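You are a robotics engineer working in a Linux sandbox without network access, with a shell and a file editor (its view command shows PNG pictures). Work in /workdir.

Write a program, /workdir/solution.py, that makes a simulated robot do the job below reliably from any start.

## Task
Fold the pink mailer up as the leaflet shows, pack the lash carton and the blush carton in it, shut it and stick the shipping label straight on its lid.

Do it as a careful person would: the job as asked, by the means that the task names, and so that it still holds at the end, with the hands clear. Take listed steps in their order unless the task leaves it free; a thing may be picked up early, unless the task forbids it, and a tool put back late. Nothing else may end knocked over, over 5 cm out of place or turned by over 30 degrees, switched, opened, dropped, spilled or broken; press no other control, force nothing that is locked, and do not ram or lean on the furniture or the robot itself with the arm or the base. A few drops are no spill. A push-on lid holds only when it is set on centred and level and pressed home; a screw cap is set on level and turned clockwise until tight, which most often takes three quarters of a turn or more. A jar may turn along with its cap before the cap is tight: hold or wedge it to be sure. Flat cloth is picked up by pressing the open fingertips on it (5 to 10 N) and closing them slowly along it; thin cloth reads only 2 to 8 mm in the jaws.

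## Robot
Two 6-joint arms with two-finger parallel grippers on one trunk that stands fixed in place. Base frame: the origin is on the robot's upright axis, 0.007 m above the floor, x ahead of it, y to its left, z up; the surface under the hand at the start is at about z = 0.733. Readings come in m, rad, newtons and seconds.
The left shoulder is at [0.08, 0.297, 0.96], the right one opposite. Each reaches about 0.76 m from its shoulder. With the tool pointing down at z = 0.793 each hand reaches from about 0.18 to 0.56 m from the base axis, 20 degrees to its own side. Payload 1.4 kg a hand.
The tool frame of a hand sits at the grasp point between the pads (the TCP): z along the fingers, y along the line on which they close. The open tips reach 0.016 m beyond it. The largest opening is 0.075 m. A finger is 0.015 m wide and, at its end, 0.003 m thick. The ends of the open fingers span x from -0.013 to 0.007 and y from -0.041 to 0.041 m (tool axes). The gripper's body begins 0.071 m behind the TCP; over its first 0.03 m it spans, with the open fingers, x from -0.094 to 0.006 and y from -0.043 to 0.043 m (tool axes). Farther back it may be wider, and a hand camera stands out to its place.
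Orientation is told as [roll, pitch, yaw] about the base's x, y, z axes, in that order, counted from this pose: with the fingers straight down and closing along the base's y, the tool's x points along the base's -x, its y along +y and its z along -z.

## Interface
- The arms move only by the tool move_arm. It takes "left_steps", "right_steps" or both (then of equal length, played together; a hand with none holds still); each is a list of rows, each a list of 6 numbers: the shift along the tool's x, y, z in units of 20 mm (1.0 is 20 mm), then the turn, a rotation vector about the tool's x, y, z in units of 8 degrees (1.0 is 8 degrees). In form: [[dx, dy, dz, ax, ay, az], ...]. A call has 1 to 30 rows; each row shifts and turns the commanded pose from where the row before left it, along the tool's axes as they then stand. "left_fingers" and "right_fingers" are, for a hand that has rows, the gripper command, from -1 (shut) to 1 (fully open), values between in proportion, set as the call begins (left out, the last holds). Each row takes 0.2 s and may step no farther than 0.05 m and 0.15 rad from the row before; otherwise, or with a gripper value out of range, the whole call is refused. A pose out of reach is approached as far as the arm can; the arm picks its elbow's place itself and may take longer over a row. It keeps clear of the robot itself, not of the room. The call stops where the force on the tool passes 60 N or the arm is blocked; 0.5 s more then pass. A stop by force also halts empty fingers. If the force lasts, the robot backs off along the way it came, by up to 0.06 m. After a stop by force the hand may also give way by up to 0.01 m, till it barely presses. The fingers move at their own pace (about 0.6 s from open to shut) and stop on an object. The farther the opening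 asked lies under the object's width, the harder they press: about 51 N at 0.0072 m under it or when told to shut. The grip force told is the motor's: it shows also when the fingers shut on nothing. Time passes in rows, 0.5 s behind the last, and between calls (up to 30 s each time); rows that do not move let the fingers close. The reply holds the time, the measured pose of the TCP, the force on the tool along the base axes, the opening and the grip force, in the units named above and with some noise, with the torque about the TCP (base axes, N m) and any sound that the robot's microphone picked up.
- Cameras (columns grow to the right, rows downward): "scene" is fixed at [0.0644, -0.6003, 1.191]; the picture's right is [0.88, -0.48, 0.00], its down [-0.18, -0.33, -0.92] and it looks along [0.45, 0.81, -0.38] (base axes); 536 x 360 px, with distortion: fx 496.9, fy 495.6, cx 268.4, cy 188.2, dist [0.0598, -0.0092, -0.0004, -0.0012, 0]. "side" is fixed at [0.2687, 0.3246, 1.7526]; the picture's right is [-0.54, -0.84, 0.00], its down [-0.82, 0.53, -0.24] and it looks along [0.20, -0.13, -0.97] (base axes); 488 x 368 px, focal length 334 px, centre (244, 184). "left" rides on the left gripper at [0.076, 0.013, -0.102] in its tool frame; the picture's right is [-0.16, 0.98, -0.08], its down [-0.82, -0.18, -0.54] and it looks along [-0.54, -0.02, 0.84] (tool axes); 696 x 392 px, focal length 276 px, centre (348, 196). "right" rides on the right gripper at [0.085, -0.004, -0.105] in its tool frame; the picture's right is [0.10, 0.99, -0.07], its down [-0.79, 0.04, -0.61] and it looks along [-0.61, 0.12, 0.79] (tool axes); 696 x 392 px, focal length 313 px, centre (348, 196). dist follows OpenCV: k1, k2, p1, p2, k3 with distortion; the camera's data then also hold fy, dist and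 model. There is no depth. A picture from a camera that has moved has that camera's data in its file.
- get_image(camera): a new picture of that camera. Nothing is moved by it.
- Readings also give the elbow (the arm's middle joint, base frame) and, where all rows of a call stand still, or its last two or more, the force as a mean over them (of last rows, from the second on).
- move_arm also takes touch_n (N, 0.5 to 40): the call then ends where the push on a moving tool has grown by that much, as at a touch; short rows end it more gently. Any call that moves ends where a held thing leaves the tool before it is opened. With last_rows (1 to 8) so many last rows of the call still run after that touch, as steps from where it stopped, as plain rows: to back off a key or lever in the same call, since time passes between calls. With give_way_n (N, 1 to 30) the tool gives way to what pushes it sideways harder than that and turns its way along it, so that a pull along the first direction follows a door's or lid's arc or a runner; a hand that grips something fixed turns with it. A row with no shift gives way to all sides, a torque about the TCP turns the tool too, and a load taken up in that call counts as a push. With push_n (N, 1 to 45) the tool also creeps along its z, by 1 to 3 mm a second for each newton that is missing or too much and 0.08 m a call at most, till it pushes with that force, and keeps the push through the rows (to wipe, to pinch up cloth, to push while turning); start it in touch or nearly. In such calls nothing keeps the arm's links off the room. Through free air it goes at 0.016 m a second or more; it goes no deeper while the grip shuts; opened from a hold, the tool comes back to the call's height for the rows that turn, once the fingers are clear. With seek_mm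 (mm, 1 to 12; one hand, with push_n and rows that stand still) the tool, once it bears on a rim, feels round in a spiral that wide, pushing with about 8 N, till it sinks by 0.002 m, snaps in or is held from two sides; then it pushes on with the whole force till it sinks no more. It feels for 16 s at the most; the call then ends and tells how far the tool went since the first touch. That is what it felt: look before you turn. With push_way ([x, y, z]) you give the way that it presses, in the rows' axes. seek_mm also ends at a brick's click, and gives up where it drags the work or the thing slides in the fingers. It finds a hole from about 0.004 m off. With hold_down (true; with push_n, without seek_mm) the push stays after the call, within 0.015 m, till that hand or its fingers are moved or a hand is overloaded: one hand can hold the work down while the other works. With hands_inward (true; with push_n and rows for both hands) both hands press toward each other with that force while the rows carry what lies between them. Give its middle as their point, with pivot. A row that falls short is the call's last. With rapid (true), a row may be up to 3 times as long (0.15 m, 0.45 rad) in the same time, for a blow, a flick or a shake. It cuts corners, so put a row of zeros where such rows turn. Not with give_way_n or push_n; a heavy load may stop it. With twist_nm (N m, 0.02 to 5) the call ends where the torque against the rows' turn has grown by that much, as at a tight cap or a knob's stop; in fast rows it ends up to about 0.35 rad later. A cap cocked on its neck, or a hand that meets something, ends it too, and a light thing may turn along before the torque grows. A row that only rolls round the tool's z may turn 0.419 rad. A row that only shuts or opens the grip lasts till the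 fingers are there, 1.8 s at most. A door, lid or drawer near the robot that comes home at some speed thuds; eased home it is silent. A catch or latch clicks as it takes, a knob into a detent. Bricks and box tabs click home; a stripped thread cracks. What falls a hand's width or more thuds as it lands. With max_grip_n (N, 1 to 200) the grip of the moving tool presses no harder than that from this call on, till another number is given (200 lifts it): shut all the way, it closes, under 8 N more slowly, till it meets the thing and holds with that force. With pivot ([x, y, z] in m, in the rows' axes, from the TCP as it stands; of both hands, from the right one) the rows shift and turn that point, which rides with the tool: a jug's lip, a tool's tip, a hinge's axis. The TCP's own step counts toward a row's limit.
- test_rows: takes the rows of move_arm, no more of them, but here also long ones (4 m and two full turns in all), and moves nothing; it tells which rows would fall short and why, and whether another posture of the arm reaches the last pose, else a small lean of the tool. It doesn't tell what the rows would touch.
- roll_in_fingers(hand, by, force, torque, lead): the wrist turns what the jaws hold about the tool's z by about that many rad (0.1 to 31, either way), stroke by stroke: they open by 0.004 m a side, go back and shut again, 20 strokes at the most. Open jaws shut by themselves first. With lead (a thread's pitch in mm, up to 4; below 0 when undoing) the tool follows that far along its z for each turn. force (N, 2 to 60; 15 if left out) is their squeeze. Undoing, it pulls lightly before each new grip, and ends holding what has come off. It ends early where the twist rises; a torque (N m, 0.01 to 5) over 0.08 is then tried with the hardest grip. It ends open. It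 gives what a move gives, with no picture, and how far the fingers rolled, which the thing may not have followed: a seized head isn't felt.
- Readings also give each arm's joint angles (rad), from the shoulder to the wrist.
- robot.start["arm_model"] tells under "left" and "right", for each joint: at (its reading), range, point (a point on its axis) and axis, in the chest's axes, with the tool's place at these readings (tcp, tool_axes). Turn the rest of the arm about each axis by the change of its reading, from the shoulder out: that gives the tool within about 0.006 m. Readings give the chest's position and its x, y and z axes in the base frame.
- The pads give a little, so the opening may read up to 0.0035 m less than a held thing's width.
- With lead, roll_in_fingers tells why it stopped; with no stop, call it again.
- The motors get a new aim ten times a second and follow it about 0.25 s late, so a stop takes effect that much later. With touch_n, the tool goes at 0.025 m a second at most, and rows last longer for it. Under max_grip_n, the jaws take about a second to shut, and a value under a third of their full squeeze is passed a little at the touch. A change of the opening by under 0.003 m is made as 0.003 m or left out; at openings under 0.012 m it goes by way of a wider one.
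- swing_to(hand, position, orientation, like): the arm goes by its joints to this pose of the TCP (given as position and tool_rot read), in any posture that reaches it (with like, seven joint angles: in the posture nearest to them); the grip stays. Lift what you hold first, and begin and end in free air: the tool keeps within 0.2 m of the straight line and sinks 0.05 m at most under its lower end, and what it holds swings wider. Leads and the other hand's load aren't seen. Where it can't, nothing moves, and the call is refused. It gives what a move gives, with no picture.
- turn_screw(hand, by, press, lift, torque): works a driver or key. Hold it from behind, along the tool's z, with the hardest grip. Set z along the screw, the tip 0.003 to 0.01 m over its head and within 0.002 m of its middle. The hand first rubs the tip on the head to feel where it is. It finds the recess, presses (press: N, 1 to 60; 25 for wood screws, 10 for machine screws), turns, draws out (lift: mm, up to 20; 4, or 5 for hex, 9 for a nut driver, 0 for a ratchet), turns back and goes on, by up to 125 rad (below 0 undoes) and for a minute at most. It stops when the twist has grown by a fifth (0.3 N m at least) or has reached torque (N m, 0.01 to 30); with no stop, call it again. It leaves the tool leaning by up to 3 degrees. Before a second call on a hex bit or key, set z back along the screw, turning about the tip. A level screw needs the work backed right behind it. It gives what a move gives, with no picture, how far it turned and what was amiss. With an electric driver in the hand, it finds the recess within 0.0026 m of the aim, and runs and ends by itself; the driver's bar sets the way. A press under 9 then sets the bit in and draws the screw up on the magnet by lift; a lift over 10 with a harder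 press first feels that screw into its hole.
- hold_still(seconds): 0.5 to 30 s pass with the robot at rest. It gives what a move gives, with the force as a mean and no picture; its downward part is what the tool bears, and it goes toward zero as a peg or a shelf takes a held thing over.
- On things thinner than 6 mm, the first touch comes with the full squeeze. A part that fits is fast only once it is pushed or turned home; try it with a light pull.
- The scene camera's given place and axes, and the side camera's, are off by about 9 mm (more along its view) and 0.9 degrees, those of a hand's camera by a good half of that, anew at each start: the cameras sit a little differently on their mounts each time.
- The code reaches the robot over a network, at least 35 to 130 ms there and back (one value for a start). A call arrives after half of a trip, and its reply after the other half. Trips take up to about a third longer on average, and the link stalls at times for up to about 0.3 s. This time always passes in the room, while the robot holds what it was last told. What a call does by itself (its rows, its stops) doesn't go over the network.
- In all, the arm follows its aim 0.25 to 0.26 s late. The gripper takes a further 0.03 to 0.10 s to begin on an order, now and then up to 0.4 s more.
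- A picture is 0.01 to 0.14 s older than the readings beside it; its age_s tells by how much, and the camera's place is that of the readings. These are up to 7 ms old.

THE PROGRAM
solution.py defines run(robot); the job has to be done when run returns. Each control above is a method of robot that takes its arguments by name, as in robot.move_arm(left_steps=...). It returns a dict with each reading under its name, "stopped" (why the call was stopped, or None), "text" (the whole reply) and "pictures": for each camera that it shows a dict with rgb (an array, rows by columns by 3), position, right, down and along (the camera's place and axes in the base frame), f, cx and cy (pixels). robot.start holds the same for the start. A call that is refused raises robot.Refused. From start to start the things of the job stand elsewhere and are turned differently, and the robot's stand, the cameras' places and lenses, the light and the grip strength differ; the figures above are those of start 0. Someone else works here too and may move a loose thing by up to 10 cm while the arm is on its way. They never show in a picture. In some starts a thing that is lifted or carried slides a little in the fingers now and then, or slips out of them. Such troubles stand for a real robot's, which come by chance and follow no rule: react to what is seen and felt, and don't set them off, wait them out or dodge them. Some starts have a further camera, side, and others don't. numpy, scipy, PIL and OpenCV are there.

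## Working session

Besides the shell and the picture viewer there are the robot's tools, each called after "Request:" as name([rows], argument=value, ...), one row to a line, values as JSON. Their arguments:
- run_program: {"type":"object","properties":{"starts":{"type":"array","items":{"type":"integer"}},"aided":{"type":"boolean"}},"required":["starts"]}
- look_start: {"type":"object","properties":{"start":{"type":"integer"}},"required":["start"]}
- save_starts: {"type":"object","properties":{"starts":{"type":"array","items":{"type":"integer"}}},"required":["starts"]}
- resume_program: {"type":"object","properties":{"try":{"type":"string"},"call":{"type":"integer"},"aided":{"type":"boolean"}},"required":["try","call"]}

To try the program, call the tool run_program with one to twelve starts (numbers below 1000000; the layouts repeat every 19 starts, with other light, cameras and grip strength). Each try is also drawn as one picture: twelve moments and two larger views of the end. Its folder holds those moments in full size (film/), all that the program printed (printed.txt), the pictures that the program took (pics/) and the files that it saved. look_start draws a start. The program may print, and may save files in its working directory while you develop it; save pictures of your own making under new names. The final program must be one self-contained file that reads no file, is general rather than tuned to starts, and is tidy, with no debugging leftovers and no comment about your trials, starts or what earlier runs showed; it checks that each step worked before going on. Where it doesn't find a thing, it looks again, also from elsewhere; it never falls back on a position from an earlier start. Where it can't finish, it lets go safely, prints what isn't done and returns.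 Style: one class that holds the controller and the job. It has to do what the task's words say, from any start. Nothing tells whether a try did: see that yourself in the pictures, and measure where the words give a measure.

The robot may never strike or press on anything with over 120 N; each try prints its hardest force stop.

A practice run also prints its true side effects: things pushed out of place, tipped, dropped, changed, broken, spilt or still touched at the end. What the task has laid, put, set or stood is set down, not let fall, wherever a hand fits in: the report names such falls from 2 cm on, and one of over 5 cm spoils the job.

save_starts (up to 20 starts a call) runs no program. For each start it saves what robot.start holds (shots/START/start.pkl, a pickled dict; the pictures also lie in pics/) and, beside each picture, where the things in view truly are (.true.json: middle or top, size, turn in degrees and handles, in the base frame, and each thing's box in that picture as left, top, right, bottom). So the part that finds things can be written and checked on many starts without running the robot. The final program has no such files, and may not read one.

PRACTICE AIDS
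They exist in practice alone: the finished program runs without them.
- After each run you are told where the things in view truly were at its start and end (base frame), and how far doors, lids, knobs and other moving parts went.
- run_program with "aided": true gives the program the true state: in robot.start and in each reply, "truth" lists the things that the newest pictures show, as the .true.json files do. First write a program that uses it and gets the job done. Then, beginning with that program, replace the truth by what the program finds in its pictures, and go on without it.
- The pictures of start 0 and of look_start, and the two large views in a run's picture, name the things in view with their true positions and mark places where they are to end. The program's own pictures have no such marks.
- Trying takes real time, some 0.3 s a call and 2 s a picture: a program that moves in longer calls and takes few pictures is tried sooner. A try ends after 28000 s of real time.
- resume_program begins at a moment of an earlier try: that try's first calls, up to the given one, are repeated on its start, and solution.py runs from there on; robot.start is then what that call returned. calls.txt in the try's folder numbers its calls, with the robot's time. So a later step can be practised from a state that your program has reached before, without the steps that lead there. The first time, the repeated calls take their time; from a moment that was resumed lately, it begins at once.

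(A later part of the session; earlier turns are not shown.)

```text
truly, at the end (base frame, m): shipping label middle [0.423, 0.013, 0.794], turned -89.0 degrees; pink mailer right wall top middle [0.421, -0.081, 0.795], turned to 87.2 degrees (shut 90.0, open 0.0); pink mailer left wall top middle [0.423, 0.109, 0.795], turned to 85.6 degrees (shut 90.0, open 0.0); pink mailer right outer wall middle [0.421, -0.084, 0.763], turned to 89.6 degrees (shut 90.0, open 0.0); pink mailer left outer wall middle [0.423, 0.113, 0.763], turned to 89.6 degrees (shut 90.0, open 0.0); pink mailer right lid wing middle [0.422, -0.073, 0.769], turned to 89.3 degrees (shut 90.0, open 0.0); pink mailer right inner wall middle [0.421, -0.077, 0.764], turned to 92.1 degrees (shut 90.0, open 0.0); pink mailer left inner wall middle [0.423, 0.106, 0.764], turned to 93.8 degrees (shut 90.0, open 0.0); pink mailer lid middle [0.422, 0.014, 0.792], turned to 91.4 degrees (shut 90.0, open 0.0); pink mailer front wall middle [0.365, 0.015, 0.763], turned to 89.4 degrees (shut 90.0, open 0.0); pink mailer tuck flap middle [0.368, 0.015, 0.762], turned to 88.1 degrees (shut 90.0, open 0.0); pink mailer back wall middle [0.478, 0.014, 0.763], turned to 91.0 degrees (shut 90.0, open 0.0); label feeder middle [0.487, -0.538, 0.768], turned -91.0 degrees; mailer leaflet middle [0.834, -0.198, 0.863], turned -103.0 degrees
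truly, parts that move: pink mailer left front ear turns from 90 (shut) to 0 (open) degrees: -0 at the start, -0 to 159.4 on the way, 89.5 at the end; pink mailer left inner wall turns from 90 (shut) to 0 (open) degrees: 0 at the start, -0.1 to 106.7 on the way, 93.8 at the end; pink mailer left wall top turns from 90 (shut) to 0 (open) degrees: 0 at the start, -0.1 to 98.9 on the way, 85.6 at the end; pink mailer left outer wall turns from 90 (shut) to 0 (open) degrees: -0 at the start, -7.3 to 90.4 on the way, 89.6 at the end; pink mailer front wall turns from 90 (shut) to 0 (open) degrees: 0 at the start, 0 to 122.1 on the way, 89.4 at the end; pink mailer left back ear turns from 90 (shut) to 0 (open) degrees: 0 at the start, -78 to 172 on the way, 89.5 at the end; pink mailer right front ear turns from 90 (shut) to 0 (open) degrees: -0 at the start, -0 to 169.7 on the way, 89.5 at the end; pink mailer right outer wall turns from 90 (shut) to 0 (open) degrees: -0 at the start, -2.6 to 90.4 on the way, 89.6 at the end

start 1064: the program ran to its end; ended at 772 s after 568 calls; force stops 0; side effects: none; picture: runs/145_start1064/film.png
truly, at the start (base frame, m): pink mailer middle [0.448, 0.125, 0.734], turned -116.0 degrees; lash carton middle [0.499, 0.513, 0.742], turned -24.0 degrees; pink mailer inside top [0.452, 0.124, 0.736], turned -116.0 degrees; blush carton middle [0.406, 0.391, 0.741], turned -83.0 degrees; shipping label middle [0.472, -0.224, 0.808], turned -63.0 degrees; pink mailer right front ear middle [0.317, 0.057, 0.734], turned to -0.0 degrees (shut 90.0, open 0.0); pink mailer right inner wall middle [0.36, -0.053, 0.734], turned to 0.0 degrees (shut 90.0, open 0.0); pink mailer right wall top middle [0.375, -0.022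, 0.734], turned to 0.0 degrees (shut 90.0, open 0.0); pink mailer right outer wall middle [0.39, 0.009, 0.734], turned to -0.0 degrees (shut 90.0, open 0.0); pink mailer front wall middle [0.37, 0.164, 0.734], turned to 0.0 degrees (shut 90.0, open 0.0); pink mailer right back ear middle [0.472, -0.021, 0.734], turned to 0.0 degrees (shut 90.0, open 0.0); pink mailer left front ear middle [0.424, 0.271, 0.734], turned to -0.0 degrees (shut 90.0, open 0.0); pink mailer back wall middle [0.527, 0.086, 0.734], turned to -0.0 degrees (shut 90.0, open 0.0); pink mailer left outer wall middle [0.506, 0.242, 0.734], turned to -0.0 degrees (shut 90.0, open 0.0); pink mailer right lid wing middle [0.556, -0.051, 0.734], turned to 0.0 degrees (shut 90.0, open 0.0); label feeder middle [0.508, -0.206, 0.77], turned -63.0 degrees
truly, at the end (base frame, m): shipping label middle [0.443, 0.09, 0.797], turned -89.0 degrees; pink mailer left wall top middle [0.443, 0.183, 0.798], turned to 86.1 degrees (shut 90.0, open 0.0); pink mailer right wall top middle [0.443, -0.007, 0.798], turned to 87.0 degrees (shut 90.0, open 0.0); pink mailer left outer wall middle [0.443, 0.186, 0.766], turned to 89.6 degrees (shut 90.0, open 0.0); pink mailer left inner wall middle [0.443, 0.179, 0.767], turned to 93.2 degrees (shut 90.0, open 0.0); pink mailer right outer wall middle [0.443, -0.011, 0.766], turned to 89.6 degrees (shut 90.0, open 0.0); label feeder middle [0.508, -0.206, 0.77], turned -63.0 degrees; pink mailer right lid wing middle [0.444, 0.001, 0.772], turned to 89.1 degrees (shut 90.0, open 0.0); pink mailer right inner wall middle [0.443, -0.003, 0.767], turned to 92.4 degrees (shut 90.0, open 0.0); pink mailer lid middle [0.443, 0.088, 0.795], turned to 91.4 degrees (shut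 90.0, open 0.0); pink mailer tuck flap middle [0.389, 0.088, 0.765], turned to 88.2 degrees (shut 90.0, open 0.0); pink mailer front wall middle [0.386, 0.088, 0.766], turned to 89.3 degrees (shut 90.0, open 0.0); pink mailer back wall middle [0.499, 0.088, 0.766], turned to 91.0 degrees (shut 90.0, open 0.0); mailer leaflet middle [0.827, 0.034, 0.866], turned -92.0 degrees
truly, parts that move: pink mailer right front ear turns from 90 (shut) to 0 (open) degrees: -0 at the start, -1.2 to 171.9 on the way, 89.5 at the end; pink mailer right inner wall turns from 90 (shut) to 0 (open) degrees: 0 at the start, 0 to 108.9 on the way, 92.4 at the end; pink mailer right wall top turns from 90 (shut) to 0 (open) degrees: 0 at the start, 0 to 97.7 on the way, 87 at the end; pink mailer right outer wall turns from 90 (shut) to 0 (open) degrees: -0 at the start, -0.8 to 90.4 on the way, 89.6 at the end; pink mailer front wall turns from 90 (shut) to 0 (open) degrees: 0 at the start, 0 to 119.5 on the way, 89.3 at the end; pink mailer right back ear turns from 90 (shut) to 0 (open) degrees: 0 at the start, -44.5 to 168.5 on the way, 89.5 at the end; pink mailer left front ear turns from 90 (shut) to 0 (open) degrees: -0 at the start, -0 to 160.2 on the way, 89.5 at the end; pink mailer back wall turns from 90 (shut) to 0 (open) degrees: -0 at the start, -0 to 162.7 on the way, 91 at the end

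start 1065: the program ran to its end; ended at 877 s after 607 calls; force stops 0; side effects: none; picture: runs/145_start1065/film.png
truly, at the start (base frame, m): pink mailer middle [0.48, -0.071, 0.751], turned 98.0 degrees; lash carton middle [0.362, 0.16, 0.759], turned -79.0 degrees; pink mailer inside top [0.476, -0.072, 0.753], turned 98.0 degrees; blush carton middle [0.524, 0.339, 0.758], turned 86.0 degrees; shipping label middle [0.455, -0.429, 0.825], turned -96.0 degrees; pink mailer left back ear middle [0.41, -0.202, 0.751], turned to 0.0 degrees (shut 90.0, open 0.0); pink mailer left lid wing middle [0.321, -0.204, 0.751], turned to 0.0 degrees (shut 90.0, open 0.0); pink mailer right back ear middle [0.378, 0.036, 0.751], turned to 0.0 degrees (shut 90.0, open 0.0); pink mailer right lid wing middle [0.292, 0.015, 0.751], turned to 0.0 degrees (shut 90.0, open 0.0); pink mailer left outer wall middle [0.497, -0.2, 0.751], turned to -0.0 degrees (shut 90.0, open 0.0); pink mailer back wall middle [0.393, -0.083, 0.751], turned to -0.0 degrees (shut 90.0, open 0.0); pink mailer lid middle [0.307, -0.094, 0.751], turned to -0.0 degrees (shut 90.0, open 0.0); pink mailer left wall top middle [0.502, -0.235, 0.751], turned to 0.0 degrees (shut 90.0, open 0.0); pink mailer right inner wall middle [0.453, 0.126, 0.751], turned to 0.0 degrees (shut 90.0, open 0.0); pink mailer right wall top middle [0.458, 0.092, 0.751], turned to 0.0 degrees (shut 90.0, open 0.0); pink mailer left inner wall middle [0.507, -0.268, 0.751], turned to 0.0 degrees (shut 90.0, open 0.0)
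truly, at the end (base frame, m): shipping label middle [0.44, 0.015, 0.813], turned -90.0 degrees; pink mailer right wall top middle [0.442, -0.079, 0.814], turned to 88.5 degrees (shut 90.0, open 0.0); pink mailer left wall top middle [0.444, 0.111, 0.814], turned to 86.6 degrees (shut 90.0, open 0.0); pink mailer right outer wall middle [0.441, -0.083, 0.783], turned to 89.6 degrees (shut 90.0, open 0.0); pink mailer left outer wall middle [0.444, 0.114, 0.783], turned to 89.6 degrees (shut 90.0, open 0.0); pink mailer right lid wing middle [0.443, -0.072, 0.789], turned to 89.1 degrees (shut 90.0, open 0.0); pink mailer right inner wall middle [0.442, -0.076, 0.783], turned to 90.8 degrees (shut 90.0, open 0.0); pink mailer left inner wall middle [0.444, 0.107, 0.784], turned to 92.7 degrees (shut 90.0, open 0.0); pink mailer lid middle [0.443, 0.016, 0.812], turned to 91.4 degrees (shut 90.0, open 0.0); pink mailer tuck flap middle [0.389, 0.016, 0.781], turned to 88.2 degrees (shut 90.0, open 0.0); pink mailer front wall middle [0.386, 0.016, 0.782], turned to 89.3 degrees (shut 90.0, open 0.0); pink mailer back wall middle [0.499, 0.015, 0.783], turned to 91.0 degrees (shut 90.0, open 0.0); label feeder middle [0.496, -0.433, 0.787], turned -96.0 degrees; mailer leaflet middle [0.838, -0.028, 0.882], turned -80.0 degrees
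truly, parts that move: pink mailer left back ear turns from 90 (shut) to 0 (open) degrees: 0 at the start, -77.8 to 172 on the way, 89.5 at the end; pink mailer left lid wing turns from 90 (shut) to 0 (open) degrees: 0 at the start, 0 to 167.1 on the way, 93.6 at the end; pink mailer right back ear turns from 90 (shut) to 0 (open) degrees: 0 at the start, -43.9 to 167.1 on the way, 89.5 at the end; pink mailer right lid wing turns from 90 (shut) to 0 (open) degrees: 0 at the start, 0 to 159.4 on the way, 89.1 at the end; pink mailer left outer wall turns from 90 (shut) to 0 (open) degrees: -0 at the start, -4.1 to 90.4 on the way, 89.6 at the end; pink mailer back wall turns from 90 (shut) to 0 (open) degrees: -0 at the start, -0 to 162.2 on the way, 91 at the end; pink mailer lid turns from 90 (shut) to 0 (open) degrees: -0 at the start, -66.7 to 91.4 on the way, 91.4 at the end; pink mailer left wall top turns from 90 (shut) to 0 (open) degrees: 0 at the start, 0 to 98.7 on the way, 86.6 at the end

start 1066: the program ran to its end; ended at 827 s after 580 calls; force stops 0; side effects: none; picture: runs/145_start1066/film.png
truly, at the start (base frame, m): pink mailer middle [0.403, 0.031, 0.736], turned -145.0 degrees; lash carton middle [0.534, 0.415, 0.743], turned 149.0 degrees; pink mailer inside top [0.405, 0.028, 0.737], turned -145.0 degrees; blush carton middle [0.425, 0.345, 0.744], turned 123.0 degrees; shipping label middle [0.435, -0.27, 0.81], turned -135.0 degrees; pink mailer right wall top middle [0.268, -0.064, 0.736], turned to 0.0 degrees (shut 90.0, open 0.0); pink mailer right outer wall middle [0.296, -0.044, 0.736], turned to -0.0 degrees (shut 90.0, open 0.0); pink mailer right inner wall middle [0.24, -0.084, 0.736], turned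 to 0.0 degrees (shut 90.0, open 0.0); pink mailer right front ear middle [0.255, 0.033, 0.736], turned to -0.0 degrees (shut 90.0, open 0.0); pink mailer right back ear middle [0.355, -0.109, 0.736], turned to 0.0 degrees (shut 90.0, open 0.0); pink mailer front wall middle [0.352, 0.103, 0.736], turned to 0.0 degrees (shut 90.0, open 0.0); pink mailer left front ear middle [0.451, 0.171, 0.736], turned to -0.0 degrees (shut 90.0, open 0.0); pink mailer back wall middle [0.454, -0.041, 0.736], turned to -0.0 degrees (shut 90.0, open 0.0); pink mailer right lid wing middle [0.413, -0.176, 0.736], turned to 0.0 degrees (shut 90.0, open 0.0); pink mailer lid middle [0.503, -0.112, 0.736], turned to -0.0 degrees (shut 90.0, open 0.0); pink mailer left outer wall middle [0.509, 0.106, 0.736], turned to -0.0 degrees (shut 90.0, open 0.0)
truly, at the end (base frame, m): shipping label middle [0.434, 0.028, 0.798], turned -90.0 degrees; pink mailer left wall top middle [0.435, 0.121, 0.799], turned to 87.7 degrees (shut 90.0, open 0.0); pink mailer right wall top middle [0.434, -0.07, 0.799], turned to 85.7 degrees (shut 90.0, open 0.0); pink mailer left outer wall middle [0.435, 0.124, 0.768], turned to 89.6 degrees (shut 90.0, open 0.0); pink mailer left lid wing middle [0.436, 0.113, 0.773], turned to 89.1 degrees (shut 90.0, open 0.0); pink mailer right outer wall middle [0.434, -0.073, 0.768], turned to 89.6 degrees (shut 90.0, open 0.0); pink mailer left inner wall middle [0.435, 0.117, 0.768], turned to 91.7 degrees (shut 90.0, open 0.0); pink mailer right lid wing middle [0.435, -0.062, 0.773], turned to 89.1 degrees (shut 90.0, open 0.0); pink mailer right inner wall middle [0.434, -0.066, 0.769], turned to 93.6 degrees (shut 90.0, open 0.0); label feeder middle [0.463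, -0.298, 0.772], turned -135.0 degrees; pink mailer lid middle [0.435, 0.026, 0.797], turned to 91.5 degrees (shut 90.0, open 0.0); pink mailer tuck flap middle [0.381, 0.026, 0.766], turned to 88.1 degrees (shut 90.0, open 0.0); pink mailer front wall middle [0.378, 0.026, 0.767], turned to 89.3 degrees (shut 90.0, open 0.0); pink mailer back wall middle [0.49, 0.025, 0.768], turned to 90.9 degrees (shut 90.0, open 0.0)
truly, parts that move: pink mailer right wall top turns from 90 (shut) to 0 (open) degrees: 0 at the start, 0 to 98 on the way, 85.7 at the end; pink mailer right outer wall turns from 90 (shut) to 0 (open) degrees: -0 at the start, -1.4 to 90.4 on the way, 89.6 at the end; pink mailer right inner wall turns from 90 (shut) to 0 (open) degrees: 0 at the start, 0 to 109.5 on the way, 93.6 at the end; pink mailer right front ear turns from 90 (shut) to 0 (open) degrees: -0 at the start, -1.6 to 168.6 on the way, 89.5 at the end; pink mailer right back ear turns from 90 (shut) to 0 (open) degrees: 0 at the start, -44.7 to 164.4 on the way, 89.5 at the end; pink mailer front wall turns from 90 (shut) to 0 (open) degrees: 0 at the start, 0 to 124.2 on the way, 89.3 at the end; pink mailer left front ear turns from 90 (shut) to 0 (open) degrees: -0 at the start, -0 to 159.6 on the way, 89.5 at the end; pink mailer back wall turns from 90 (shut) to 0 (open) degrees: -0 at the start, -0 to 162.4 on the way, 90.9 at the end

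start 1067: the program ran to its end; ended at 859 s after 647 calls; force stops 0; side effects: none; picture: runs/145_start1067/film.png
truly, at the start (base frame, m): pink mailer middle [0.447, 0.091, 0.732], turned -61.0 degrees; lash carton middle [0.367, 0.349, 0.739], turned -21.0 degrees; pink mailer inside top [0.45, 0.093, 0.733], turned -61.0 degrees; blush carton middle [0.655, 0.348, 0.739], turned 36.0 degrees; shipping label middle [0.482, -0.341, 0.805], turned -98.0 degrees; pink mailer front wall middle [0.37, 0.049, 0.732], turned to 0.0 degrees (shut 90.0, open 0.0); pink mailer right front ear middle [0.428, -0.055, 0.732], turned to -0.0 degrees (shut 90.0, open 0.0); pink mailer left inner wall middle [0.352, 0.266, 0.732], turned to 0.0 degrees (shut 90.0, open 0.0); pink mailer left wall top middle [0.368, 0.236, 0.732], turned to 0.0 degrees (shut 90.0, open 0.0); pink mailer left front ear middle [0.313, 0.155, 0.732], turned to -0.0 degrees (shut 90.0, open 0.0); pink mailer left outer wall middle [0.385, 0.206, 0.732], turned to -0.0 degrees (shut 90.0, open 0.0); pink mailer right outer wall middle [0.509, -0.023, 0.732], turned to -0.0 degrees (shut 90.0, open 0.0); pink mailer left back ear middle [0.466, 0.238, 0.732], turned to 0.0 degrees (shut 90.0, open 0.0); pink mailer right wall top middle [0.526, -0.053, 0.732], turned to 0.0 degrees (shut 90.0, open 0.0); pink mailer right inner wall middle [0.542, -0.083, 0.732], turned to 0.0 degrees (shut 90.0, open 0.0); pink mailer back wall middle [0.524, 0.134, 0.732], turned to -0.0 degrees (shut 90.0, open 0.0)
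truly, at the end (base frame, m): shipping label middle [0.45, 0.025, 0.794], turned -88.0 degrees; pink mailer left wall top middle [0.449, 0.121, 0.795], turned to 86.4 degrees (shut 90.0, open 0.0); pink mailer right wall top middle [0.454, -0.069, 0.795], turned to 86.4 degrees (shut 90.0, open 0.0); pink mailer left outer wall middle [0.449, 0.125, 0.763], turned to 89.6 degrees (shut 90.0, open 0.0); pink mailer left inner wall middle [0.45, 0.118, 0.764], turned to 92.9 degrees (shut 90.0, open 0.0); pink mailer right outer wall middle [0.454, -0.072, 0.763], turned to 89.6 degrees (shut 90.0, open 0.0); pink mailer right lid wing middle [0.455, -0.061, 0.769], turned to 90.1 degrees (shut 90.0, open 0.0); pink mailer right inner wall middle [0.454, -0.065, 0.764], turned to 92.9 degrees (shut 90.0, open 0.0); pink mailer lid middle [0.452, 0.026, 0.792], turned to 91.5 degrees (shut 90.0, open 0.0); label feeder middle [0.522, -0.346, 0.768], turned -98.0 degrees; pink mailer tuck flap middle [0.398, 0.025, 0.762], turned to 88.1 degrees (shut 90.0, open 0.0); pink mailer front wall middle [0.395, 0.025, 0.763], turned to 89.4 degrees (shut 90.0, open 0.0); pink mailer back wall middle [0.508, 0.027, 0.763], turned to 90.9 degrees (shut 90.0, open 0.0)
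truly, parts that move: pink mailer front wall turns from 90 (shut) to 0 (open) degrees: 0 at the start, 0 to 124.9 on the way, 89.4 at the end; pink mailer right front ear turns from 90 (shut) to 0 (open) degrees: -0 at the start, -0.1 to 171.1 on the way, 89.5 at the end; pink mailer left inner wall turns from 90 (shut) to 0 (open) degrees: 0 at the start, 0 to 107.1 on the way, 92.9 at the end; pink mailer left wall top turns from 90 (shut) to 0 (open) degrees: 0 at the start, 0 to 99 on the way, 86.4 at the end; pink mailer left front ear turns from 90 (shut) to 0 (open) degrees: -0 at the start, -0 to 157.4 on the way, 89.5 at the end; pink mailer left outer wall turns from 90 (shut) to 0 (open) degrees: -0 at the start, -6.9 to 90.4 on the way, 89.6 at the end; pink mailer right outer wall turns from 90 (shut) to 0 (open) degrees: -0 at the start, -2 to 90.4 on the way, 89.6 at the end; pink mailer left back ear turns from 90 (shut) to 0 (open) degrees: 0 at the start, -78.3 to 172 on the way, 89.5 at the end

start 1068: the program ran to its end; ended at 790 s after 577 calls; force stops 0; side effects: none; picture: runs/145_start1068/film.png
truly, at the start (base frame, m): pink mailer middle [0.383, 0.061, 0.742], turned -61.0 degrees; lash carton middle [0.612, 0.334, 0.749], turned -119.0 degrees; pink mailer inside top [0.386, 0.063, 0.744], turned -61.0 degrees; blush carton middle [0.444, 0.355, 0.75], turned -107.0 degrees; shipping label middle [0.52, -0.219, 0.816], turned -123.0 degrees; pink mailer front wall middle [0.306, 0.019, 0.742], turned to 0.0 degrees (shut 90.0, open 0.0); pink mailer right front ear middle [0.365, -0.086, 0.742], turned to -0.0 degrees (shut 90.0, open 0.0); pink mailer left inner wall middle [0.286, 0.235, 0.742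], turned to 0.0 degrees (shut 90.0, open 0.0); pink mailer left wall top middle [0.303, 0.205, 0.742], turned to 0.0 degrees (shut 90.0, open 0.0); pink mailer left outer wall middle [0.32, 0.175, 0.742], turned to -0.0 degrees (shut 90.0, open 0.0); pink mailer left front ear middle [0.249, 0.124, 0.742], turned to -0.0 degrees (shut 90.0, open 0.0); pink mailer left back ear middle [0.4, 0.208, 0.742], turned to 0.0 degrees (shut 90.0, open 0.0); pink mailer right outer wall middle [0.446, -0.053, 0.742], turned to -0.0 degrees (shut 90.0, open 0.0); pink mailer right wall top middle [0.463, -0.083, 0.742], turned to 0.0 degrees (shut 90.0, open 0.0); pink mailer left lid wing middle [0.482, 0.242, 0.742], turned to 0.0 degrees (shut 90.0, open 0.0); pink mailer right inner wall middle [0.479, -0.113, 0.742], turned to 0.0 degrees (shut 90.0, open 0.0)
truly, at the end (base frame, m): shipping label middle [0.447, 0.067, 0.805], turned -89.0 degrees; pink mailer left wall top middle [0.45, 0.163, 0.806], turned to 86.5 degrees (shut 90.0, open 0.0); pink mailer right wall top middle [0.45, -0.027, 0.806], turned to 88.5 degrees (shut 90.0, open 0.0); pink mailer left outer wall middle [0.45, 0.166, 0.774], turned to 89.6 degrees (shut 90.0, open 0.0); pink mailer left inner wall middle [0.45, 0.159, 0.775], turned to 92.9 degrees (shut 90.0, open 0.0); pink mailer right outer wall middle [0.45, -0.031, 0.774], turned to 89.6 degrees (shut 90.0, open 0.0); pink mailer right lid wing middle [0.452, -0.019, 0.78], turned to 89.1 degrees (shut 90.0, open 0.0); pink mailer right inner wall middle [0.45, -0.024, 0.775], turned to 90.8 degrees (shut 90.0, open 0.0); label feeder middle [0.553, -0.241, 0.778], turned -123.0 degrees; pink mailer lid middle [0.451, 0.068, 0.803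], turned to 91.4 degrees (shut 90.0, open 0.0); pink mailer tuck flap middle [0.396, 0.068, 0.773], turned to 88.1 degrees (shut 90.0, open 0.0); pink mailer front wall middle [0.393, 0.068, 0.774], turned to 89.3 degrees (shut 90.0, open 0.0); pink mailer back wall middle [0.506, 0.068, 0.774], turned to 91.0 degrees (shut 90.0, open 0.0); mailer leaflet middle [0.796, 0.146, 0.874], turned -88.0 degrees; wax strip box middle [0.806, 0.46, 0.816], turned -48.0 degrees
truly, parts that move: pink mailer front wall turns from 90 (shut) to 0 (open) degrees: 0 at the start, 0 to 121.6 on the way, 89.3 at the end; pink mailer right front ear turns from 90 (shut) to 0 (open) degrees: -0 at the start, -2.8 to 169.8 on the way, 89.5 at the end; pink mailer left inner wall turns from 90 (shut) to 0 (open) degrees: 0 at the start, 0 to 107 on the way, 92.9 at the end; pink mailer left wall top turns from 90 (shut) to 0 (open) degrees: 0 at the start, 0 to 99.2 on the way, 86.5 at the end; pink mailer left outer wall turns from 90 (shut) to 0 (open) degrees: -0 at the start, -8.3 to 90.4 on the way, 89.6 at the end; pink mailer left front ear turns from 90 (shut) to 0 (open) degrees: -0 at the start, -0 to 154.6 on the way, 89.5 at the end; pink mailer left back ear turns from 90 (shut) to 0 (open) degrees: 0 at the start, -78.4 to 172 on the way, 89.5 at the end; pink mailer right outer wall turns from 90 (shut) to 0 (open) degrees: -0 at the start, -0.7 to 90.4 on the way, 89.6 at the end

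start 1069: the program ran to its end; ended at 872 s after 628 calls; force stops 0; side effects: none; picture: runs/145_start1069/film.png
truly, at the start (base frame, m): pink mailer middle [0.424, 0.062, 0.737], turned 134.0 degrees; lash carton middle [0.475, 0.383, 0.744], turned 7.0 degrees; pink mailer inside top [0.421, 0.06, 0.738], turned 134.0 degrees; blush carton middle [0.636, 0.342, 0.745], turned -109.0 degrees; shipping label middle [0.467, -0.302, 0.81], turned -67.0 degrees; pink mailer lid middle [0.299, -0.06, 0.737], turned to -0.0 degrees (shut 90.0, open 0.0); pink mailer back wall middle [0.361, 0.001, 0.737], turned to -0.0 degrees (shut 90.0, open 0.0); pink mailer left lid wing middle [0.376, -0.139, 0.737], turned to 0.0 degrees (shut 90.0, open 0.0); pink mailer tuck flap middle [0.24, -0.118, 0.737], turned to -0.0 degrees (shut 90.0, open 0.0); pink mailer left back ear middle [0.446, -0.084, 0.737], turned to 0.0 degrees (shut 90.0, open 0.0); pink mailer right lid wing middle [0.222, 0.019, 0.737], turned to 0.0 degrees (shut 90.0, open 0.0); pink mailer right back ear middle [0.278, 0.087, 0.737], turned to 0.0 degrees (shut 90.0, open 0.0); pink mailer left outer wall middle [0.515, -0.03, 0.737], turned to -0.0 degrees (shut 90.0, open 0.0); pink mailer left wall top middle [0.539, -0.055, 0.737], turned to 0.0 degrees (shut 90.0, open 0.0); pink mailer right outer wall middle [0.333, 0.155, 0.737], turned to -0.0 degrees (shut 90.0, open 0.0); pink mailer left inner wall middle [0.563, -0.08, 0.737], turned to 0.0 degrees (shut 90.0, open 0.0)
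truly, at the end (base frame, m): shipping label middle [0.448, 0.019, 0.799], turned -88.0 degrees; pink mailer left wall top middle [0.446, 0.114, 0.8], turned to 87.2 degrees (shut 90.0, open 0.0); pink mailer right wall top middle [0.447, -0.076, 0.8], turned to 87.0 degrees (shut 90.0, open 0.0); pink mailer left outer wall middle [0.446, 0.118, 0.769], turned to 89.6 degrees (shut 90.0, open 0.0); pink mailer left inner wall middle [0.446, 0.111, 0.769], turned to 92.2 degrees (shut 90.0, open 0.0); pink mailer right outer wall middle [0.447, -0.079, 0.769], turned to 89.6 degrees (shut 90.0, open 0.0); pink mailer right lid wing middle [0.448, -0.068, 0.774], turned to 89.1 degrees (shut 90.0, open 0.0); pink mailer right inner wall middle [0.447, -0.072, 0.769], turned to 92.3 degrees (shut 90.0, open 0.0); label feeder middle [0.504, -0.286, 0.773], turned -67.0 degrees; pink mailer lid middle [0.447, 0.019, 0.797], turned to 91.3 degrees (shut 90.0, open 0.0); pink mailer tuck flap middle [0.393, 0.019, 0.767], turned to 88.3 degrees (shut 90.0, open 0.0); pink mailer front wall middle [0.39, 0.019, 0.768], turned to 89.3 degrees (shut 90.0, open 0.0); pink mailer back wall middle [0.502, 0.02, 0.768], turned to 91.1 degrees (shut 90.0, open 0.0); mailer leaflet middle [0.796, 0.034, 0.868], turned -91.0 degrees
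truly, parts that move: pink mailer lid turns from 90 (shut) to 0 (open) degrees: -0 at the start, -70.7 to 91.4 on the way, 91.3 at the end; pink mailer back wall turns from 90 (shut) to 0 (open) degrees: -0 at the start, -0.1 to 150 on the way, 91.1 at the end; pink mailer left lid wing turns from 90 (shut) to 0 (open) degrees: 0 at the start, 0 to 168.8 on the way, 92.2 at the end; pink mailer tuck flap turns from 90 (shut) to 0 (open) degrees: -0 at the start, -0 to 121.1 on the way, 88.3 at the end; pink mailer left back ear turns from 90 (shut) to 0 (open) degrees: 0 at the start, -77.5 to 172 on the way, 89.5 at the end; pink mailer right lid wing turns from 90 (shut) to 0 (open) degrees: 0 at the start, 0 to 165.7 on the way, 89.1 at the end; pink mailer right back ear turns from 90 (shut) to 0 (open) degrees: 0 at the start, -77.5 to 167 on the way, 89.5 at the end; pink mailer left outer wall turns from 90 (shut) to 0 (open) degrees: -0 at the start, -12.5 to 90.4 on the way, 89.6 at the end
```

```bash
cd /workdir && cp -r src src_v16 2>/dev/null; cat build.sh; ./build.sh; wc solution.py; awk 'length>120' solution.py | head; grep -nE "status\(|snap\(|dprint|bent|troubled|truth|open\(|pickle" solution.py | head -20
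```

```text
#!/bin/bash
# build.sh exp.py : dev build ; build.sh : final
cd /workdir
if [ -n "$1" ]; then cat src/[a-y]_*.py dev/devlib.py $@ > solution.py; echo "K=${K:-99}" >> solution.py; cat src/[a-y]_*.py dev/devlib.py > lib.py; else python3 strip.py > solution.py; fi
python3 -m py_compile solution.py
  2240  15538 123362 solution.py
107:# How far the creases that don't stay within 0 to 100 degrees may be found bent.
1493:        # The wall is bent first in the air and then against the table, and held there till it sinks no more.
1607:            # A strip that is bent already is taken from above.
```

```bash
cd /workdir && ./build.sh && wc solution.py && cp solution.py final_146.py && tail -12 solution.py
```

```text
  2240  15538 123362 solution.py
        """Does the whole job and prints how it ended."""
        stages = self.stages()
        for index, (name, stage) in enumerate(stages.items()):
            if not self.attempt(name, stage):
                print("Not done: " + ", ".join(list(stages)[index:]) + ".")
                return
        print("The mailer is folded, packed, shut and labelled.")


def run(robot):
    """Does the job with a robot."""
    MailerJob(robot).work()
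```

Request:
run_program(starts=[1070,1071,1072,1073,1074,1075,1076,1077,1078,1079])

```text
start 1070: the program ran to its end; ended at 969 s after 732 calls; force stops 0; side effects: none; picture: runs/146_start1070/film.png
truly, at the start (base frame, m): pink mailer middle [0.543, -0.074, 0.745], turned 85.0 degrees; lash carton middle [0.442, 0.169, 0.751], turned 150.0 degrees; pink mailer inside top [0.539, -0.074, 0.746], turned 85.0 degrees; blush carton middle [0.713, 0.104, 0.752], turned -174.0 degrees; shipping label middle [0.279, -0.461, 0.818], turned -108.0 degrees; pink mailer left lid wing middle [0.359, -0.17, 0.745], turned to 0.0 degrees (shut 90.0, open 0.0); pink mailer tuck flap middle [0.286, -0.053, 0.745], turned to -0.0 degrees (shut 90.0, open 0.0); pink mailer lid middle [0.369, -0.06, 0.745], turned to -0.0 degrees (shut 90.0, open 0.0); pink mailer left back ear middle [0.446, -0.187, 0.745], turned to 0.0 degrees (shut 90.0, open 0.0); pink mailer back wall middle [0.455, -0.067, 0.745], turned to -0.0 degrees (shut 90.0, open 0.0); pink mailer right lid wing middle [0.378, 0.05, 0.745], turned to 0.0 degrees (shut 90.0, open 0.0); pink mailer left outer wall middle [0.532, -0.204, 0.745], turned to -0.0 degrees (shut 90.0, open 0.0); pink mailer left wall top middle [0.529, -0.239, 0.745], turned to 0.0 degrees (shut 90.0, open 0.0); pink mailer right back ear middle [0.467, 0.052, 0.745], turned to 0.0 degrees (shut 90.0, open 0.0); pink mailer left inner wall middle [0.526, -0.273, 0.745], turned to 0.0 degrees (shut 90.0, open 0.0); label feeder middle [0.317, -0.473, 0.781], turned -108.0 degrees
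truly, at the end (base frame, m): shipping label middle [0.445, 0.016, 0.807], turned -69.0 degrees; pink mailer left wall top middle [0.414, 0.105, 0.808], turned to 85.9 degrees (shut 90.0, open 0.0); pink mailer right wall top middle [0.48, -0.074, 0.808], turned to 87.6 degrees (shut 90.0, open 0.0); pink mailer left outer wall middle [0.413, 0.108, 0.776], turned to 89.6 degrees (shut 90.0, open 0.0); pink mailer left lid wing middle [0.419, 0.097, 0.782], turned to 91.9 degrees (shut 90.0, open 0.0); pink mailer left inner wall middle [0.416, 0.101, 0.777], turned to 93.4 degrees (shut 90.0, open 0.0); pink mailer right outer wall middle [0.481, -0.077, 0.776], turned to 89.6 degrees (shut 90.0, open 0.0); pink mailer right lid wing middle [0.479, -0.066, 0.782], turned to 89.1 degrees (shut 90.0, open 0.0); pink mailer right inner wall middle [0.479, -0.07, 0.777], turned to 91.8 degrees (shut 90.0, open 0.0); pink mailer front wall middle [0.394, -0.004, 0.776], turned to 89.4 degrees (shut 90.0, open 0.0); pink mailer tuck flap middle [0.397, -0.003, 0.775], turned to 88.1 degrees (shut 90.0, open 0.0); pink mailer lid middle [0.448, 0.016, 0.805], turned to 91.5 degrees (shut 90.0, open 0.0); pink mailer back wall middle [0.5, 0.035, 0.776], turned to 90.9 degrees (shut 90.0, open 0.0); label feeder middle [0.317, -0.473, 0.781], turned -108.0 degrees; mailer leaflet middle [0.826, -0.167, 0.876], turned -104.0 degrees
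truly, parts that move: pink mailer left lid wing turns from 90 (shut) to 0 (open) degrees: 0 at the start, 0 to 172 on the way, 91.9 at the end; pink mailer tuck flap turns from 90 (shut) to 0 (open) degrees: -0 at the start, -0 to 120.3 on the way, 88.1 at the end; pink mailer lid turns from 90 (shut) to 0 (open) degrees: -0 at the start, -68 to 91.5 on the way, 91.5 at the end; pink mailer left back ear turns from 90 (shut) to 0 (open) degrees: 0 at the start, -78.7 to 172 on the way, 89.5 at the end; pink mailer back wall turns from 90 (shut) to 0 (open) degrees: -0 at the start, -0 to 162.4 on the way, 90.9 at the end; pink mailer right lid wing turns from 90 (shut) to 0 (open) degrees: 0 at the start, 0 to 163.9 on the way, 89.1 at the end; pink mailer left outer wall turns from 90 (shut) to 0 (open) degrees: -0 at the start, -13.2 to 90.4 on the way, 89.6 at the end; pink mailer left wall top turns from 90 (shut) to 0 (open) degrees: 0 at the start, 0 to 98.1 on the way, 85.9 at the end
The mailer is folded, packed, shut and labelled.

start 1071: the program ran to its end; ended at 821 s after 584 calls; force stops 0; side effects: none; picture: runs/146_start1071/film.png
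truly, at the start (base frame, m): pink mailer middle [0.438, 0.067, 0.744], turned -120.0 degrees; lash carton middle [0.371, 0.334, 0.751], turned 91.0 degrees; pink mailer inside top [0.442, 0.065, 0.745], turned -120.0 degrees; blush carton middle [0.466, 0.375, 0.751], turned -131.0 degrees; shipping label middle [0.464, -0.27, 0.817], turned -65.0 degrees; pink mailer right front ear middle [0.303, 0.007, 0.744], turned to -0.0 degrees (shut 90.0, open 0.0); pink mailer right inner wall middle [0.339, -0.105, 0.744], turned to 0.0 degrees (shut 90.0, open 0.0); pink mailer right wall top middle [0.356, -0.076, 0.744], turned to 0.0 degrees (shut 90.0, open 0.0); pink mailer left front ear middle [0.423, 0.214, 0.744], turned to -0.0 degrees (shut 90.0, open 0.0); pink mailer right outer wall middle [0.373, -0.045, 0.744], turned to -0.0 degrees (shut 90.0, open 0.0); pink mailer front wall middle [0.362, 0.111, 0.744], turned to 0.0 degrees (shut 90.0, open 0.0); pink mailer left outer wall middle [0.503, 0.18, 0.744], turned to -0.0 degrees (shut 90.0, open 0.0); pink mailer right back ear middle [0.453, -0.08, 0.744], turned to 0.0 degrees (shut 90.0, open 0.0); pink mailer left wall top middle [0.521, 0.21, 0.744], turned to 0.0 degrees (shut 90.0, open 0.0); pink mailer left inner wall middle [0.538, 0.24, 0.744], turned to 0.0 degrees (shut 90.0, open 0.0); pink mailer left back ear middle [0.573, 0.128, 0.744], turned to 0.0 degrees (shut 90.0, open 0.0)
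truly, at the end (base frame, m): shipping label middle [0.45, 0.042, 0.806], turned -89.0 degrees; pink mailer left wall top middle [0.447, 0.137, 0.807], turned to 87.8 degrees (shut 90.0, open 0.0); pink mailer right wall top middle [0.447, -0.053, 0.807], turned to 87.2 degrees (shut 90.0, open 0.0); pink mailer left outer wall middle [0.447, 0.141, 0.775], turned to 89.6 degrees (shut 90.0, open 0.0); pink mailer left inner wall middle [0.447, 0.134, 0.776], turned to 91.6 degrees (shut 90.0, open 0.0); label feeder middle [0.501, -0.253, 0.78], turned -65.0 degrees; pink mailer right outer wall middle [0.447, -0.056, 0.775], turned to 89.6 degrees (shut 90.0, open 0.0); pink mailer right lid wing middle [0.448, -0.045, 0.781], turned to 90.8 degrees (shut 90.0, open 0.0); pink mailer right inner wall middle [0.447, -0.049, 0.776], turned to 92.2 degrees (shut 90.0, open 0.0); pink mailer lid middle [0.447, 0.042, 0.804], turned to 91.4 degrees (shut 90.0, open 0.0); pink mailer tuck flap middle [0.393, 0.042, 0.774], turned to 88.2 degrees (shut 90.0, open 0.0); pink mailer front wall middle [0.39, 0.042, 0.775], turned to 89.3 degrees (shut 90.0, open 0.0); pink mailer back wall middle [0.503, 0.042, 0.775], turned to 91.0 degrees (shut 90.0, open 0.0)
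truly, parts that move: pink mailer right front ear turns from 90 (shut) to 0 (open) degrees: -0 at the start, -1.1 to 167.6 on the way, 89.5 at the end; pink mailer right inner wall turns from 90 (shut) to 0 (open) degrees: 0 at the start, -0.4 to 108.8 on the way, 92.2 at the end; pink mailer right wall top turns from 90 (shut) to 0 (open) degrees: 0 at the start, 0 to 98 on the way, 87.2 at the end; pink mailer left front ear turns from 90 (shut) to 0 (open) degrees: -0 at the start, -0 to 157.3 on the way, 89.5 at the end; pink mailer right outer wall turns from 90 (shut) to 0 (open) degrees: -0 at the start, -1.1 to 90.4 on the way, 89.6 at the end; pink mailer front wall turns from 90 (shut) to 0 (open) degrees: 0 at the start, 0 to 122.8 on the way, 89.3 at the end; pink mailer left outer wall turns from 90 (shut) to 0 (open) degrees: -0 at the start, -5.8 to 90.4 on the way, 89.6 at the end; pink mailer right back ear turns from 90 (shut) to 0 (open) degrees: 0 at the start, -44.9 to 167.4 on the way, 89.5 at the end
The mailer is folded, packed, shut and labelled.

start 1072: the program ran to its end; ended at 908 s after 667 calls; force stops 0; side effects: none; picture: runs/146_start1072/film.png
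truly, at the start (base frame, m): pink mailer middle [0.439, 0.029, 0.739], turned -67.0 degrees; lash carton middle [0.352, 0.321, 0.745], turned -5.0 degrees; pink mailer inside top [0.443, 0.03, 0.74], turned -67.0 degrees; blush carton middle [0.463, 0.28, 0.747], turned 39.0 degrees; shipping label middle [0.562, -0.421, 0.812], turned -58.0 degrees; pink mailer right front ear middle [0.407, -0.115, 0.739], turned to -0.0 degrees (shut 90.0, open 0.0); pink mailer front wall middle [0.359, -0.006, 0.739], turned to 0.0 degrees (shut 90.0, open 0.0); pink mailer right outer wall middle [0.49, -0.091, 0.739], turned to -0.0 degrees (shut 90.0, open 0.0); pink mailer left inner wall middle [0.361, 0.212, 0.739], turned to 0.0 degrees (shut 90.0, open 0.0); pink mailer left front ear middle [0.312, 0.105, 0.739], turned to -0.0 degrees (shut 90.0, open 0.0); pink mailer right wall top middle [0.504, -0.123, 0.739], turned to 0.0 degrees (shut 90.0, open 0.0); pink mailer left wall top middle [0.374, 0.181, 0.739], turned to 0.0 degrees (shut 90.0, open 0.0); pink mailer left outer wall middle [0.388, 0.148, 0.739], turned to -0.0 degrees (shut 90.0, open 0.0); pink mailer right inner wall middle [0.517, -0.154, 0.739], turned to 0.0 degrees (shut 90.0, open 0.0); pink mailer left back ear middle [0.472, 0.173, 0.739], turned to 0.0 degrees (shut 90.0, open 0.0); pink mailer right back ear middle [0.566, -0.047, 0.739], turned to 0.0 degrees (shut 90.0, open 0.0)
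truly, at the end (base frame, m): shipping label middle [0.43, 0.018, 0.801], turned -88.0 degrees; pink mailer left wall top middle [0.438, 0.113, 0.802], turned to 84.6 degrees (shut 90.0, open 0.0); pink mailer right wall top middle [0.43, -0.077, 0.802], turned to 86.3 degrees (shut 90.0, open 0.0); pink mailer left outer wall middle [0.439, 0.117, 0.77], turned to 89.6 degrees (shut 90.0, open 0.0); pink mailer left inner wall middle [0.438, 0.11, 0.771], turned to 94.7 degrees (shut 90.0, open 0.0); pink mailer right outer wall middle [0.43, -0.08, 0.77], turned to 89.6 degrees (shut 90.0, open 0.0); pink mailer right lid wing middle [0.432, -0.068, 0.776], turned to 90.9 degrees (shut 90.0, open 0.0); pink mailer right inner wall middle [0.43, -0.073, 0.771], turned to 93.0 degrees (shut 90.0, open 0.0); pink mailer lid middle [0.435, 0.018, 0.799], turned to 91.5 degrees (shut 90.0, open 0.0); pink mailer front wall middle [0.378, 0.021, 0.77], turned to 89.4 degrees (shut 90.0, open 0.0); pink mailer tuck flap middle [0.381, 0.021, 0.769], turned to 88.1 degrees (shut 90.0, open 0.0); pink mailer back wall middle [0.49, 0.016, 0.77], turned to 90.9 degrees (shut 90.0, open 0.0); label feeder middle [0.596, -0.399, 0.775], turned -58.0 degrees
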